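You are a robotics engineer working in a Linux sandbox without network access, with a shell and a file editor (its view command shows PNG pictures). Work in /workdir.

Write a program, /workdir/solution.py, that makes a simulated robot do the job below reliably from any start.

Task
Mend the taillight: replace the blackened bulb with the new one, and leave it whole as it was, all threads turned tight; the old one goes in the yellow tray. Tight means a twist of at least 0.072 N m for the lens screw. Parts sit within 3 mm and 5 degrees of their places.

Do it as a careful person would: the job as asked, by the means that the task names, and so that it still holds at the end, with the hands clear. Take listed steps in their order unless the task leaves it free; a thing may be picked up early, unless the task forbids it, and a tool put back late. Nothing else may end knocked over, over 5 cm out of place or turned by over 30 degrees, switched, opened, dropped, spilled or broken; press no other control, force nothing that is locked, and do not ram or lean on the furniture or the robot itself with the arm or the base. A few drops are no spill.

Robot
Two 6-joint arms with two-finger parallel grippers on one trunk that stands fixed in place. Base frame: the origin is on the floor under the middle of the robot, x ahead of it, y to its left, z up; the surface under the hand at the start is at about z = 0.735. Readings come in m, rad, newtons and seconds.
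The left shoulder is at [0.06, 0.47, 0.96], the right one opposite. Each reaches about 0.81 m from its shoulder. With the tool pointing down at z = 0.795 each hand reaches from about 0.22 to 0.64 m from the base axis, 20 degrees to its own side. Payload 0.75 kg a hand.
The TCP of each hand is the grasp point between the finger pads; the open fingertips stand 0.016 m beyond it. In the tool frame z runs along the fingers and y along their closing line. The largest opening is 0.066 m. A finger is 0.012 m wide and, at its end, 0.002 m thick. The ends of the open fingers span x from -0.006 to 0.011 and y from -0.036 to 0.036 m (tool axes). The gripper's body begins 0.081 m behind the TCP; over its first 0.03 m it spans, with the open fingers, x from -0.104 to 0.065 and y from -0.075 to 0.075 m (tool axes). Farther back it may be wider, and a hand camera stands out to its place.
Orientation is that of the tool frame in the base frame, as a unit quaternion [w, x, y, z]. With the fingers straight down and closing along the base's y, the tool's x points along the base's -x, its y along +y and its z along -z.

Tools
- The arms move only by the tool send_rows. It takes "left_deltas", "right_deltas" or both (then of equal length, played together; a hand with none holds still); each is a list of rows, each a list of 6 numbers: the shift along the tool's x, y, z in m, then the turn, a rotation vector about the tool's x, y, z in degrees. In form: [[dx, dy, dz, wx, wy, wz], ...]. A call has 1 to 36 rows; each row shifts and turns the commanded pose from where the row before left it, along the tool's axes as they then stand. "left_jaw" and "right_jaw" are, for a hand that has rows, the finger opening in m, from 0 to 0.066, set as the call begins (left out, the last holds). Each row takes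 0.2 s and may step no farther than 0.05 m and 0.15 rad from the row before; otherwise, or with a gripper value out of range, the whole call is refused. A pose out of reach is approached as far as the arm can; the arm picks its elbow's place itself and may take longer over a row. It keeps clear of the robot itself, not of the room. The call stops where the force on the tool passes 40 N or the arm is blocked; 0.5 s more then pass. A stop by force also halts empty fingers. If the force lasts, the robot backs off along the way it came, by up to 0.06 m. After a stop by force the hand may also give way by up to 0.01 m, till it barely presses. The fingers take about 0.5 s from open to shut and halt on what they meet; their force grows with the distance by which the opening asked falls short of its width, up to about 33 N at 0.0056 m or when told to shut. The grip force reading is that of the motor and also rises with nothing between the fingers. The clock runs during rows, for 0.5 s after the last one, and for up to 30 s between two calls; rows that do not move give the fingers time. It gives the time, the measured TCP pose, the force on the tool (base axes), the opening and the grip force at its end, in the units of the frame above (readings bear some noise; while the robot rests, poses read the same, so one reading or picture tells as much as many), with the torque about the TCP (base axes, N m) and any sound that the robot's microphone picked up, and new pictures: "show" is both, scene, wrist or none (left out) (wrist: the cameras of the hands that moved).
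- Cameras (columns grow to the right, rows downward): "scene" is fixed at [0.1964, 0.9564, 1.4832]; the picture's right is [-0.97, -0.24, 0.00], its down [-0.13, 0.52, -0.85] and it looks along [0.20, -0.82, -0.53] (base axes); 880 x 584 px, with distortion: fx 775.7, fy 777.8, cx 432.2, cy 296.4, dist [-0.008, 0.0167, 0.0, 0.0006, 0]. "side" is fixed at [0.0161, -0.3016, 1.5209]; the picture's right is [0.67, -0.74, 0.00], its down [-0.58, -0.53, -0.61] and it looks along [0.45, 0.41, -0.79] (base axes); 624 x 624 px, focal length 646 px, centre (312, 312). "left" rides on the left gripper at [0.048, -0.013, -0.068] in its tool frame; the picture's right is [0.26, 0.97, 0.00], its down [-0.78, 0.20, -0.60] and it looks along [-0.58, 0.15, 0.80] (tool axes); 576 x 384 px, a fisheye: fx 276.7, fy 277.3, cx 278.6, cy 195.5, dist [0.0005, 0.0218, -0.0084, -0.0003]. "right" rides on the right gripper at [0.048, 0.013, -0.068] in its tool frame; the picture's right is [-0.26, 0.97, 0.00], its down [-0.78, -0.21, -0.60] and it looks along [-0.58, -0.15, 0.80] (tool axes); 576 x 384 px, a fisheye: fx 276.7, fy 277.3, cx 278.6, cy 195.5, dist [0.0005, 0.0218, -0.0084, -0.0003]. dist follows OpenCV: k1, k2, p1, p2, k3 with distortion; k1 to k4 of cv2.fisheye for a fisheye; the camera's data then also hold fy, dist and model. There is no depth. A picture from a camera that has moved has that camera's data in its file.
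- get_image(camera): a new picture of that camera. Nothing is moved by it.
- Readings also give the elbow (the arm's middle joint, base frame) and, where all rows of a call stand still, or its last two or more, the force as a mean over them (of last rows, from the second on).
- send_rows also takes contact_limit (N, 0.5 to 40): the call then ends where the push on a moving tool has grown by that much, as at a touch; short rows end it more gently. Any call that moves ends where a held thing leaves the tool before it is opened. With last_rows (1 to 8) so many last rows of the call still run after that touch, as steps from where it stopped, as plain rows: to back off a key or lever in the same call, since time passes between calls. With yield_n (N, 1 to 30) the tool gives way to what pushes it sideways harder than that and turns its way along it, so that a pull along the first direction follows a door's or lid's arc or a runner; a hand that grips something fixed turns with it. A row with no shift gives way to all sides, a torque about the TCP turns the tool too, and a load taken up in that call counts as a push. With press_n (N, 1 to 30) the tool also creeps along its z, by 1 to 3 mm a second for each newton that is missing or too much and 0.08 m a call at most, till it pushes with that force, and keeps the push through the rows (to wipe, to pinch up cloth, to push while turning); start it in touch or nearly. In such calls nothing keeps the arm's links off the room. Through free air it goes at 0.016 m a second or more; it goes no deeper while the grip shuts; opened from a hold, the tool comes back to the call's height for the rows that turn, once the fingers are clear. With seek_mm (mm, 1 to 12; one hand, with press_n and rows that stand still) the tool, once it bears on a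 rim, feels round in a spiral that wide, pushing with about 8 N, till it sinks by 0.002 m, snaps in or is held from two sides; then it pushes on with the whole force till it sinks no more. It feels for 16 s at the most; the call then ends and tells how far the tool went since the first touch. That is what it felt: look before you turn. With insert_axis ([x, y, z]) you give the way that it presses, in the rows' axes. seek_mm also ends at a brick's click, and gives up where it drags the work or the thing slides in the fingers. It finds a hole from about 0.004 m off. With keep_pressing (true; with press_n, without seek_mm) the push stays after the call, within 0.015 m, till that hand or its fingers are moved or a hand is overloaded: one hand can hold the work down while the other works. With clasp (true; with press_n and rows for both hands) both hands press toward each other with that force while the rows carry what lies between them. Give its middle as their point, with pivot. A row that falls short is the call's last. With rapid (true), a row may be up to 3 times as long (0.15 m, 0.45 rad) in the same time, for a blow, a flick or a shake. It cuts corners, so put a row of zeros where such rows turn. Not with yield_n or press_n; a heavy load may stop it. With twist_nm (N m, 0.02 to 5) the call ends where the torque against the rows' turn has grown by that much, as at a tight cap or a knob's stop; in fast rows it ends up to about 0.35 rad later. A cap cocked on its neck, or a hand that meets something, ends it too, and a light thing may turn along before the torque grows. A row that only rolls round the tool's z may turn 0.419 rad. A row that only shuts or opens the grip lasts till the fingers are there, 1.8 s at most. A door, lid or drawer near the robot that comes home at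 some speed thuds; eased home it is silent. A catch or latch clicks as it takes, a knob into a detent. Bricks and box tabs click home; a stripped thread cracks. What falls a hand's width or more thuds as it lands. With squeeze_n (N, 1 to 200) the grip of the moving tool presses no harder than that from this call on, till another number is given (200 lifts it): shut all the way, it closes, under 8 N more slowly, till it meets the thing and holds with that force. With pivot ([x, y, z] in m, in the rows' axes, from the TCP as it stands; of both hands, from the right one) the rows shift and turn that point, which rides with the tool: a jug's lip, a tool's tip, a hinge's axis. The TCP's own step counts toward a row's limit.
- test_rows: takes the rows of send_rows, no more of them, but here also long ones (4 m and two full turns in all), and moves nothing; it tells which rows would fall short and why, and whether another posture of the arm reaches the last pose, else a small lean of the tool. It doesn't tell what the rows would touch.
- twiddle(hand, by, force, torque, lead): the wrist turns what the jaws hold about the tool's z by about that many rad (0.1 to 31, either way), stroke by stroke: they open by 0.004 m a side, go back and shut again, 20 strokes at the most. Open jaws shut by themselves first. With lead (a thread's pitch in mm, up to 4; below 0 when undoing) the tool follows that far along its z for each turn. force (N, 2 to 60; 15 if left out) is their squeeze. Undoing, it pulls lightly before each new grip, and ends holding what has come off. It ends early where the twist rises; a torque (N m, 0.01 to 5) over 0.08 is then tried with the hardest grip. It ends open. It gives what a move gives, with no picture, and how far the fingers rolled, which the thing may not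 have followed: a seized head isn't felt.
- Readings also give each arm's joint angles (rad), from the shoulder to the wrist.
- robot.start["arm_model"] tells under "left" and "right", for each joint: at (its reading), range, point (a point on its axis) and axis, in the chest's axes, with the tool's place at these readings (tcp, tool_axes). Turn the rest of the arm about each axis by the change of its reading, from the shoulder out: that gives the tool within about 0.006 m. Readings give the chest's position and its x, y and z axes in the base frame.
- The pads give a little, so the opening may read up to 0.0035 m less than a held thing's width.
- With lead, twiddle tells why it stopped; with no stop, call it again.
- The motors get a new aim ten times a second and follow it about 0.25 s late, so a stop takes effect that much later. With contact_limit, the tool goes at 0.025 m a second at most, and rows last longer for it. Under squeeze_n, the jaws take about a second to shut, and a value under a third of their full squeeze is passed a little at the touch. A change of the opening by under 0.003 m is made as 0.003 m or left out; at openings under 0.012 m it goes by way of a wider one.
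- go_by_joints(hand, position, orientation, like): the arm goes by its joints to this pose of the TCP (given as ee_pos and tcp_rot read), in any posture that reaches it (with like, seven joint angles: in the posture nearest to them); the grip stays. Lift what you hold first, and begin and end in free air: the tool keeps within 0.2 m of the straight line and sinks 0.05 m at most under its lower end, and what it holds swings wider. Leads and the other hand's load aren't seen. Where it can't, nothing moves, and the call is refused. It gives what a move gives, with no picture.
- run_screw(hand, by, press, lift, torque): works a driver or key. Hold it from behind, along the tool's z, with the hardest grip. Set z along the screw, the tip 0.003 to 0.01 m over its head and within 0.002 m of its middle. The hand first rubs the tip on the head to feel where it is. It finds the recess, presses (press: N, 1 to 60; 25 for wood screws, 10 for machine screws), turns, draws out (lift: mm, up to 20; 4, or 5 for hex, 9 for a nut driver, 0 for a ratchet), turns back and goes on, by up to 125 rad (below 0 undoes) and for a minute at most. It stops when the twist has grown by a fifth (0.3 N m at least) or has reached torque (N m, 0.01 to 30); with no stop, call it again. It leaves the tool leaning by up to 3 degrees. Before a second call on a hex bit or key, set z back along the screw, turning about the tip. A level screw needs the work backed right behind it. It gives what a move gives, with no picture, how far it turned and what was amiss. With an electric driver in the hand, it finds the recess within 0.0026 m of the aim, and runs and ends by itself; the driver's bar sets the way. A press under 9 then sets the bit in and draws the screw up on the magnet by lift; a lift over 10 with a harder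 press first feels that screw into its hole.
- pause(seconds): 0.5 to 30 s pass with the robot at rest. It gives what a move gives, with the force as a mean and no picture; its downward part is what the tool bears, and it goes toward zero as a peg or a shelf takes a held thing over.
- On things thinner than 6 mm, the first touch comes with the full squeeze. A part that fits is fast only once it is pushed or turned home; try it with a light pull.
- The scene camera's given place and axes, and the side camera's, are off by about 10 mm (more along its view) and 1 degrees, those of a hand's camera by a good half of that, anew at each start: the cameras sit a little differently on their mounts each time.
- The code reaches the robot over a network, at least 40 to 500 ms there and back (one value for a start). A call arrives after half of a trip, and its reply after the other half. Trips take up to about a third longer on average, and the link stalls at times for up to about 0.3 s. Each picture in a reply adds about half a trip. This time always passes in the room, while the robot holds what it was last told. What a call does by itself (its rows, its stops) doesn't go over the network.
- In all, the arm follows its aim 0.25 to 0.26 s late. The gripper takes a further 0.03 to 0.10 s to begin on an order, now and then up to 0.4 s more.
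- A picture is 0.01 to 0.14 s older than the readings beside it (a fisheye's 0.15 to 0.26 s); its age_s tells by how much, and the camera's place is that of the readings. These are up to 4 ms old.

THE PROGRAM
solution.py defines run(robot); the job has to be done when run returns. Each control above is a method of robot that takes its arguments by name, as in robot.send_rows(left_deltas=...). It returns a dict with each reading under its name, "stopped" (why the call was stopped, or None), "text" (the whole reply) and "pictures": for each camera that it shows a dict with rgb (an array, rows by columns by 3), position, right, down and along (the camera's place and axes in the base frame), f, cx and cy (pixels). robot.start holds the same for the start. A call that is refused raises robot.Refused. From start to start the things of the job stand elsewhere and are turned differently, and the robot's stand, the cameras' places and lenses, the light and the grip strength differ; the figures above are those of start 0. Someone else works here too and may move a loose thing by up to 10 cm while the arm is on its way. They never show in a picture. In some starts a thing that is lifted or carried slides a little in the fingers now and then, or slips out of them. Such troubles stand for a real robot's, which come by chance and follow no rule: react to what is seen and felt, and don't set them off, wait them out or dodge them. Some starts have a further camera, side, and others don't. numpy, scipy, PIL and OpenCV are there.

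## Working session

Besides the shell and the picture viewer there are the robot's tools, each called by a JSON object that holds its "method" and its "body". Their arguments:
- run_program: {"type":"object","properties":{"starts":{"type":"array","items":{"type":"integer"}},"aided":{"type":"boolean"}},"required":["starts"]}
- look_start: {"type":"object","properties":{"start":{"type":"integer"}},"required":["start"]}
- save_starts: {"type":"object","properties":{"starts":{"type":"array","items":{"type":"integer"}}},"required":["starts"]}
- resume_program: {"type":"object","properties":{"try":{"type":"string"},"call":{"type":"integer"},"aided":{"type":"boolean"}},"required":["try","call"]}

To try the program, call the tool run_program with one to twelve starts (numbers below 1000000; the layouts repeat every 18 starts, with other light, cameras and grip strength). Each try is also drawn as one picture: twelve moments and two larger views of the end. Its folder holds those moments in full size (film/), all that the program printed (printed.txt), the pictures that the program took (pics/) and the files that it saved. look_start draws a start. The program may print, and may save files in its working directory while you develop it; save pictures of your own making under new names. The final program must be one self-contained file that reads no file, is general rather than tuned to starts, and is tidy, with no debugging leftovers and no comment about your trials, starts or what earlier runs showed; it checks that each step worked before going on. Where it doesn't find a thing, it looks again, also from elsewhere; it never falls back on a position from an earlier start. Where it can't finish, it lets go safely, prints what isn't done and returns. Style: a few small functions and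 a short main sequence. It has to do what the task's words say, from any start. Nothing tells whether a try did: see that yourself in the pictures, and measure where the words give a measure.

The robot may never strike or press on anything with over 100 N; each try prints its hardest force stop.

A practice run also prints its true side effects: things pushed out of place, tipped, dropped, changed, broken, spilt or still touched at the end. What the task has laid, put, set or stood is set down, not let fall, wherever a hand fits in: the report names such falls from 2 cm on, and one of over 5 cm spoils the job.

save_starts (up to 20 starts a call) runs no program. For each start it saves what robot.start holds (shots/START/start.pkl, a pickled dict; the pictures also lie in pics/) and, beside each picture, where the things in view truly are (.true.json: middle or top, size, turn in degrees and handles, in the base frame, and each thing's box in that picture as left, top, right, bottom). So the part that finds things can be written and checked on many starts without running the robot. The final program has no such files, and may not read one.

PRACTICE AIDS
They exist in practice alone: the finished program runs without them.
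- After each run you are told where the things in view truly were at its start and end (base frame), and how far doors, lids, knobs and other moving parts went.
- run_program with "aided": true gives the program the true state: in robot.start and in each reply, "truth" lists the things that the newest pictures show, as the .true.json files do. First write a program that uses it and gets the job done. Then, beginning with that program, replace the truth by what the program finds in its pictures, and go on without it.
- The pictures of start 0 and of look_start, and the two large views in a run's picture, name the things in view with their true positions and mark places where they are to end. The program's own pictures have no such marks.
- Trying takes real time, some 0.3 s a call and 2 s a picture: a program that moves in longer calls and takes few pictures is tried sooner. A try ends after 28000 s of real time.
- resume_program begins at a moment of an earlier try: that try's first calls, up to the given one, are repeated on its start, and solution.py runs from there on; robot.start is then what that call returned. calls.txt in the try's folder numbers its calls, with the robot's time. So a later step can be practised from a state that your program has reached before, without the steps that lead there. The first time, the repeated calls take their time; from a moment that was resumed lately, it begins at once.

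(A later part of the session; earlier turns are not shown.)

View /workdir/view/a.png

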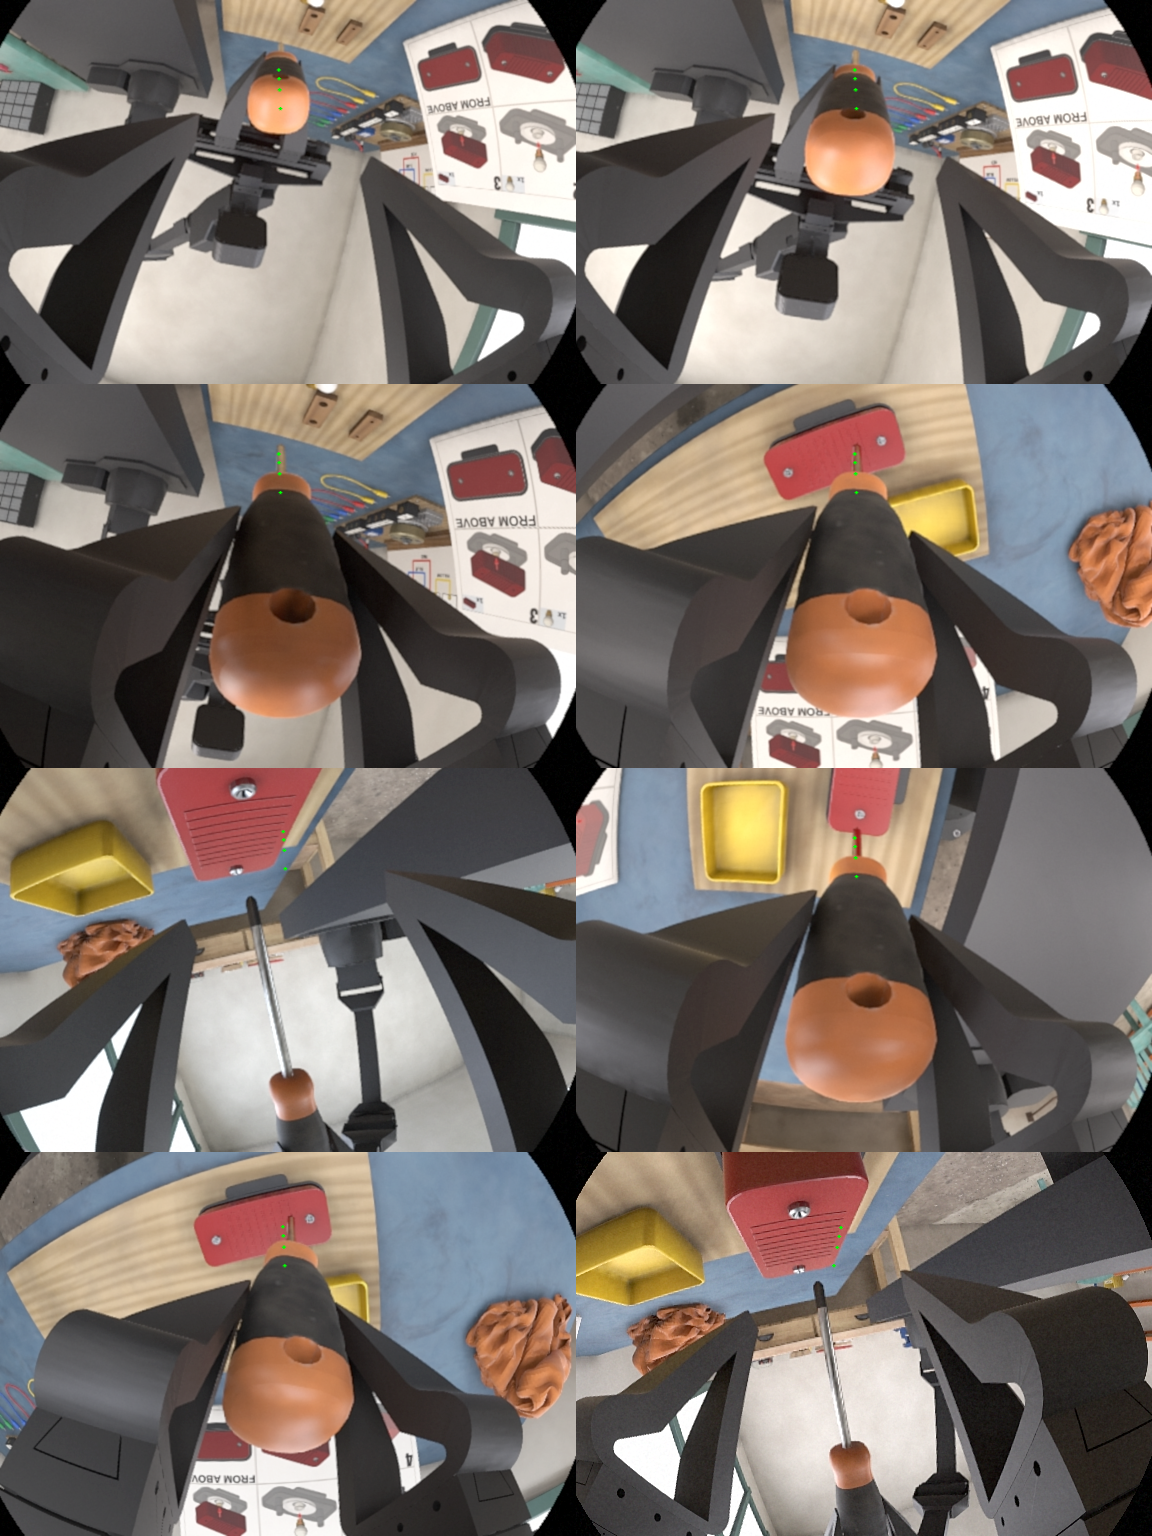

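```bash
cd /workdir; ls dev; wc -l dev/*.py
```

```text
C4.pkl
a1.py
a2.py
a3.py
a4.py
a5.py
b1.py
b2.py
b3.py
body.pkl
boom.py
c1.py
c2.py
c3.py
c4.py
c5.py
c6.py
c7.py
clean_v8.py
core.py
core_old.py
core_v1.py
core_v2.py
core_v7.py
core_v9.py
dbg.py
e1.py
e10.py
e11.py
e12.py
e13.py
e14.py
e15.py
e16.py
e17.py
e18.py
e2.py
e3.py
e4.py
e5.py
e6.py
e7.py
e8.py
e9.py
fin.sh
fing.pkl
fing.py
grip.txt
h.py
j1.py
j2.py
j3.py
k1.py
k2.py
k3.py
k4.py
kin.py
lens.pkl
lens.py
lib0.py
lib1.py
lib2.py
lib3.py
mk.sh
mock.py
mont.py
off.py
plan.py
q.py
q1.py
q2.py
q3.py
q4.py
q5.py
q6.py
q7.py
q8.py
q9.py
r1.py
r2.py
r3.py
r4.py
r5.py
r6.py
state.pkl
state2.pkl
state3.pkl
steps.py
steps_v1.py
steps_v2.py
steps_v3.py
steps_v4.py
steps_v5.py
steps_v6.py
steps_v7.py
steps_v8.py
steps_v9.py
t1.py
t10.py
t11.py
t12.py
t13.py
t14.py
t15.py
t16.py
t17.py
t18.py
t19.py
t2.py
t20.py
t3.py
t4.py
t5.py
t6.py
t7.py
t8.py
t9.py
u1.py
u2.py
u3.py
u4.py
v1.py
v2.py
vis0.py
vis1.py
vision.py
vision_old.py
vision_v1.py
vision_v2.py
vision_v7.py
vision_v9.py
     6 dev/a1.py
    11 dev/a2.py
    16 dev/a3.py
    12 dev/a4.py
    22 dev/a5.py
    12 dev/b1.py
    30 dev/b2.py
    30 dev/b3.py
     3 dev/boom.py
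    15 dev/c1.py
    15 dev/c2.py
    11 dev/c3.py
    10 dev/c4.py
    15 dev/c5.py
     5 dev/c6.py
    12 dev/c7.py
  1375 dev/clean_v8.py
   218 dev/core.py
   206 dev/core_old.py
   194 dev/core_v1.py
   212 dev/core_v2.py
   218 dev/core_v7.py
   218 dev/core_v9.py
    73 dev/dbg.py
    18 dev/e1.py
    12 dev/e10.py
    10 dev/e11.py
    13 dev/e12.py
    11 dev/e13.py
    12 dev/e14.py
    16 dev/e15.py
     4 dev/e16.py
     8 dev/e17.py
    13 dev/e18.py
    17 dev/e2.py
    16 dev/e3.py
    13 dev/e4.py
    19 dev/e5.py
    18 dev/e6.py
    15 dev/e7.py
    17 dev/e8.py
    15 dev/e9.py
    66 dev/fing.py
     9 dev/h.py
    27 dev/j1.py
    17 dev/j2.py
    19 dev/j3.py
    20 dev/k1.py
    16 dev/k2.py
    10 dev/k3.py
     7 dev/k4.py
    23 dev/kin.py
    65 dev/lens.py
    36 dev/lib0.py
   110 dev/lib1.py
    29 dev/lib2.py
    52 dev/lib3.py
    85 dev/mock.py
    11 dev/mont.py
    30 dev/off.py
    21 dev/plan.py
    11 dev/q.py
     9 dev/q1.py
    10 dev/q2.py
    10 dev/q3.py
    22 dev/q4.py
     4 dev/q5.py
     8 dev/q6.py
    20 dev/q7.py
     5 dev/q8.py
    16 dev/q9.py
     9 dev/r1.py
    11 dev/r2.py
     8 dev/r3.py
    16 dev/r4.py
    13 dev/r5.py
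     6 dev/r6.py
   866 dev/steps.py
   390 dev/steps_v1.py
   586 dev/steps_v2.py
   661 dev/steps_v3.py
   743 dev/steps_v4.py
   799 dev/steps_v5.py
   812 dev/steps_v6.py
   824 dev/steps_v7.py
   825 dev/steps_v8.py
   866 dev/steps_v9.py
    16 dev/t1.py
    20 dev/t10.py
    33 dev/t11.py
    30 dev/t12.py
    26 dev/t13.py
     5 dev/t14.py
    21 dev/t15.py
    49 dev/t16.py
     7 dev/t17.py
    17 dev/t18.py
     8 dev/t19.py
    23 dev/t2.py
   101 dev/t20.py
    12 dev/t3.py
    15 dev/t4.py
    12 dev/t5.py
    12 dev/t6.py
    10 dev/t7.py
     8 dev/t8.py
    13 dev/t9.py
    15 dev/u1.py
     9 dev/u2.py
    11 dev/u3.py
     9 dev/u4.py
    13 dev/v1.py
     9 dev/v2.py
    39 dev/vis0.py
    22 dev/vis1.py
   415 dev/vision.py
   230 dev/vision_old.py
   324 dev/vision_v1.py
   351 dev/vision_v2.py
   364 dev/vision_v7.py
   377 dev/vision_v9.py
 14015 total
```

```bash
cd /workdir/dev; cat core.py
```

```text
"""Mend the taillight: lens off, old bulb into the tray, new bulb in, lens on, both screws tight."""
import re
from contextlib import suppress
from itertools import chain, islice, product
from types import SimpleNamespace

import cv2
import numpy as np
from numpy.linalg import inv, norm
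from scipy.ndimage import (binary_closing, binary_fill_holes, binary_opening, distance_transform_edt, gaussian_filter,
                           label, map_coordinates, maximum_filter, minimum_filter)
from scipy.optimize import least_squares
from scipy.spatial.transform import Rotation


class Trouble(Exception):
    """A step cannot be finished."""


# ---------------------------------------------------------------- geometry

X, Y, Z = np.eye(3)


def frame(position=(0, 0, 0), turn=(0, 0, 0)):
    """A pose from a position and a rotation vector."""
    pose = np.eye(4)
    pose[:3, :3], pose[:3, 3] = cv2.Rodrigues(np.array(turn, float))[0], position
    return pose


def apply(pose, points):
    return np.asarray(points) @ pose[:3, :3].T + pose[:3, 3]


def rotvec(pose):
    return Rotation.from_matrix(pose[:3, :3]).as_rotvec()


def unit(vector):
    return vector / (norm(vector, axis=-1, keepdims=True) + 1e-12)


def swing(start, end):
    """The least turn that takes one direction to another."""
    return frame(turn=unit(np.cross(start, end)) * np.arccos(np.clip(start @ end, -1, 1)))


def bearing(vector):
    return np.arctan2(vector[1], vector[0])


def grid(*axes):
    return np.stack(np.meshgrid(*axes), -1).reshape(-1, len(axes))


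def down(position, heading=0.0, tilt=0.0):
    """The tool pointing down and tilted towards a heading; its camera is on the side that it comes from."""
    return frame(position, heading * Z) @ frame(turn=(np.pi - tilt) * Y)


# ---------------------------------------------------------------- arms

JOINTS = [0, 1, 3, 4, 5, 6]
AXES = np.array([Z, Y, Y, Z, Y, Z])
LINKS = np.array([0 * Z, [0.0595, 0, 0.3], 0.3 * Z, 0 * Z, 0 * Z, 0.2 * Z])
LOWEST = np.array([-3.0, -1.7, 0.5, -2.4, 0.22, -2.95])          # clear of the stops and of the straight postures
HIGHEST = np.array([3.0, 1.2, 3.0, 2.4, 2.1, 2.95])
FRICTION = np.array([0.003, 0.013, 0.008, 0.004, 0.005, 0.004])   # rad by which a joint trails its aim
SAG = np.array([0, -0.019, -0.006, 0, 0, 0])                      # rad by which its aim makes up for the weight
STIFFNESS = np.array([140, 160, 140, 30, 30, 10.0])               # N m / rad
TIP = 0.016                                                       # fingertips beyond the TCP
MOUNTS = {"left": frame([0.0475, -0.0127, -0.068], [-0.5436, -0.4177, 1.2641]),
          "right": frame([0.0475, 0.0127, -0.068], [-0.4479, -0.5828, 1.7599])}


class Arm:
    """One arm and its camera. `aim` holds the commanded joint angles, `offsets` what their readings lack."""

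    def __init__(self, robot, name):
        self.robot, self.name, self.reading = robot, name, robot.start
        model = robot.start["arm_model"][name]
        self.shoulder = np.add(model["point"][1], robot.start["chest position"])
        self.side = np.sign(self.shoulder[1])
        self.signs = np.where(AXES[:, 2], np.sign(model["axis"][0][2]), 1)
        self.mount, self.offsets, self.shut, self.heard = MOUNTS[name], np.zeros(6), False, []
        self.aim, self.sag = self.angles(), SAG

    def read(self, key):
        return np.array(self.reading[f"{self.name}_{key}"])

    def gap(self):
        return float(self.read("finger_gap"))

    def angles(self):
        return self.read("joint angles")[JOINTS] * self.signs

    def chain(self, joints):
        pose = frame(self.shoulder)
        for axis, link, angle in zip(AXES, LINKS, joints):
            pose = pose @ frame(turn=angle * axis) @ frame(link)
        return pose

    def pose(self, joints=None):
        """Where the tool truly is at these joint readings, or now."""
        return self.chain((self.angles() if joints is None else joints) + self.offsets)

    def joints(self, target):
        """The joint readings at which the tool is at a pose."""
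        wrist, upper, fore = apply(target, -LINKS[5]) - self.shoulder, norm(LINKS[1]), norm(LINKS[2])
        bend = np.arccos(np.clip((wrist @ wrist - upper ** 2 - fore ** 2) / (2 * upper * fore), -1, 1))
        lift = np.arctan2(norm(wrist[:2]), wrist[2]) - np.arctan2(fore * np.sin(bend), upper + fore * np.cos(bend))
        crank = np.arctan2(LINKS[1, 0], LINKS[1, 2])
        hand = inv(frame(turn=bearing(wrist) * Z) @ frame(turn=(lift + bend) * Y)) @ target
        turns = bearing(hand[:, 2]), np.arccos(np.clip(hand[2, 2], -1, 1)), bearing(hand[2, :2] * [-1, 1])
        return np.r_[bearing(wrist), lift - crank, bend + crank, turns] - self.offsets

    def margin(self, *targets):
        """By how many rad the joints keep inside their working range at all these poses."""
        joints = np.array([self.joints(target) for target in targets])
        return min((joints - LOWEST).min(), (HIGHEST - joints).min())

    def checked(self, target):
        if self.margin(target) < -0.08:
            raise Trouble(f"the {self.name} arm cannot reach {target[:3, 3].round(3)}")
        return self.joints(target)

    def call(self, control, **arguments):
        try:
            self.reading = control(**arguments)
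        except self.robot.Refused as refusal:
            raise Trouble(f"the {self.name} arm refused: {refusal}")
        self.heard += re.findall("heard: (.*)", self.reading["text"])
        if self.reading["stopped"]:
            self.aim = self.angles()
            raise Trouble(f"the {self.name} arm stopped: {self.reading['stopped']}")

    def send(self, path, jaw=None, **options):
        """Run through joint aims, a row each."""
        if jaw is not None:
            options[f"{self.name}_jaw"], self.shut = float(jaw), jaw == 0
        for first in range(0, len(path), 36):
            poses = [self.chain(joints) for joints in [self.aim, *path[first:first + 36]]]
            steps = [inv(a) @ b for a, b in zip(poses, poses[1:])]
            rows = [np.round(np.r_[step[:3, 3], np.degrees(rotvec(step))], 8).tolist() for step in steps]
            self.call(self.robot.send_rows, **{f"{self.name}_deltas": rows}, **options)
            self.aim = path[first:first + 36][-1]

    def towards(self, goal, rate=0.1):
        """Joint aims from the present one to a goal, at so many rad a row."""
        change = np.abs(goal - self.aim)
        return list(np.linspace(self.aim, goal, int(max(change[:3].sum() * 1.6, change.sum()) / rate) + 2)[1:])

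    def go(self, goal, rate=0.1):
        self.send(self.towards(goal, rate) + [goal])

    def roll_to(self, wrist, **options):
        self.send(self.towards(np.r_[self.aim[:5], wrist], 0.41), **options)

    def travel(self, target):
        """Go to a pose through free air, by the joints."""
        goal, like = self.checked(target) + SAG, np.zeros(7)
        pose, like[JOINTS] = self.chain(goal), goal * self.signs
        turn = np.roll(Rotation.from_matrix(pose[:3, :3]).as_quat(), 1)
        self.call(self.robot.go_by_joints, hand=self.name, position=pose[:3, 3].tolist(), orientation=turn.tolist(),
                  like=like.tolist())
        self.aim, self.sag = goal, SAG

    def meant(self):
        """The pose at which the aim leaves the tool in free air."""
        return self.pose(self.aim - self.sag)

    def move(self, target):
        """Go to a pose, the TCP on a straight line and each joint helped over its friction."""
        start, goal, ends = self.aim - self.sag, self.checked(target), (self.meant()[:3, 3], target[:3, 3])
        count, path = int(max(norm(np.subtract(*ends)) / 0.02, np.abs(goal - start).sum() / 0.1)) + 2, []
        for joints, point in zip(np.linspace(start, goal, count)[1:], np.linspace(*ends, count)[1:]):
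            pose = self.pose(joints)
            path.append(self.checked(frame(point - pose[:3, 3]) @ pose))
        pushed = path + self.sag + FRICTION * np.clip(np.diff([self.angles(), *path], axis=0) / 0.003, -1, 1)
        self.send([*self.towards(pushed[0]), *pushed[1:], pushed[-1], pushed[-1], goal + self.sag])

    def rise(self, height):
        self.move(frame(height * Z) @ self.meant())

    def reach(self, target, across=0.0015, upright=0.002, tries=5):
        """Come to rest at a pose, learning by how much the joints sag there."""
        for _ in range(tries):
            self.move(target)
            error, miss = self.pose()[:3, 3] - target[:3, 3], self.joints(target) - self.angles()
            if VERBOSE: print("   miss", (miss * 1e3).round(0), "err", (error * 1e3).round(1), "sag", (self.sag * 1e3).round(0))
            if norm(error[:2]) < across and abs(error[2]) < upright:
                return
            self.sag = np.clip(self.sag + 0.5 * miss / max(1, norm(error) / 0.008), SAG - 0.02, SAG + 0.02)
        if norm(error) > 0.006:
            raise Trouble(f"the {self.name} hand does not get to {target[:3, 3].round(3)}")

    def loaded(self, force, aim):
        """The joint aims at which the tool, held where it is, pushes downward by so much more than at this aim."""
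        sink = np.array([self.pose()[2, 3] - self.pose(self.angles() + 1e-4 * e)[2, 3] for e in np.eye(6)]) / 1e-4
        return aim + sink * force / STIFFNESS

    def press(self, force):
        self.go(self.loaded(force, self.aim), 0.03)

    def sway(self, goal, rows):
        """Go slowly to a joint aim, swaying from the waist so that what the hand holds does not stick."""
        swings = np.outer(0.008 * np.sin(np.arange(rows) * np.pi / 3), np.eye(6)[0])
        self.send([*(np.linspace(self.aim, goal, rows) + swings), goal, goal])

    def grip(self, opening, squeeze=200, rows=1):
        """Set the jaws and tell their gap."""
        self.send([self.aim] * rows, opening, squeeze_n=squeeze)
        return self.gap()

    def look(self):
        self.send([self.aim] * 2, show="wrist")
        return View(self.reading["pictures"][self.name], self)
```

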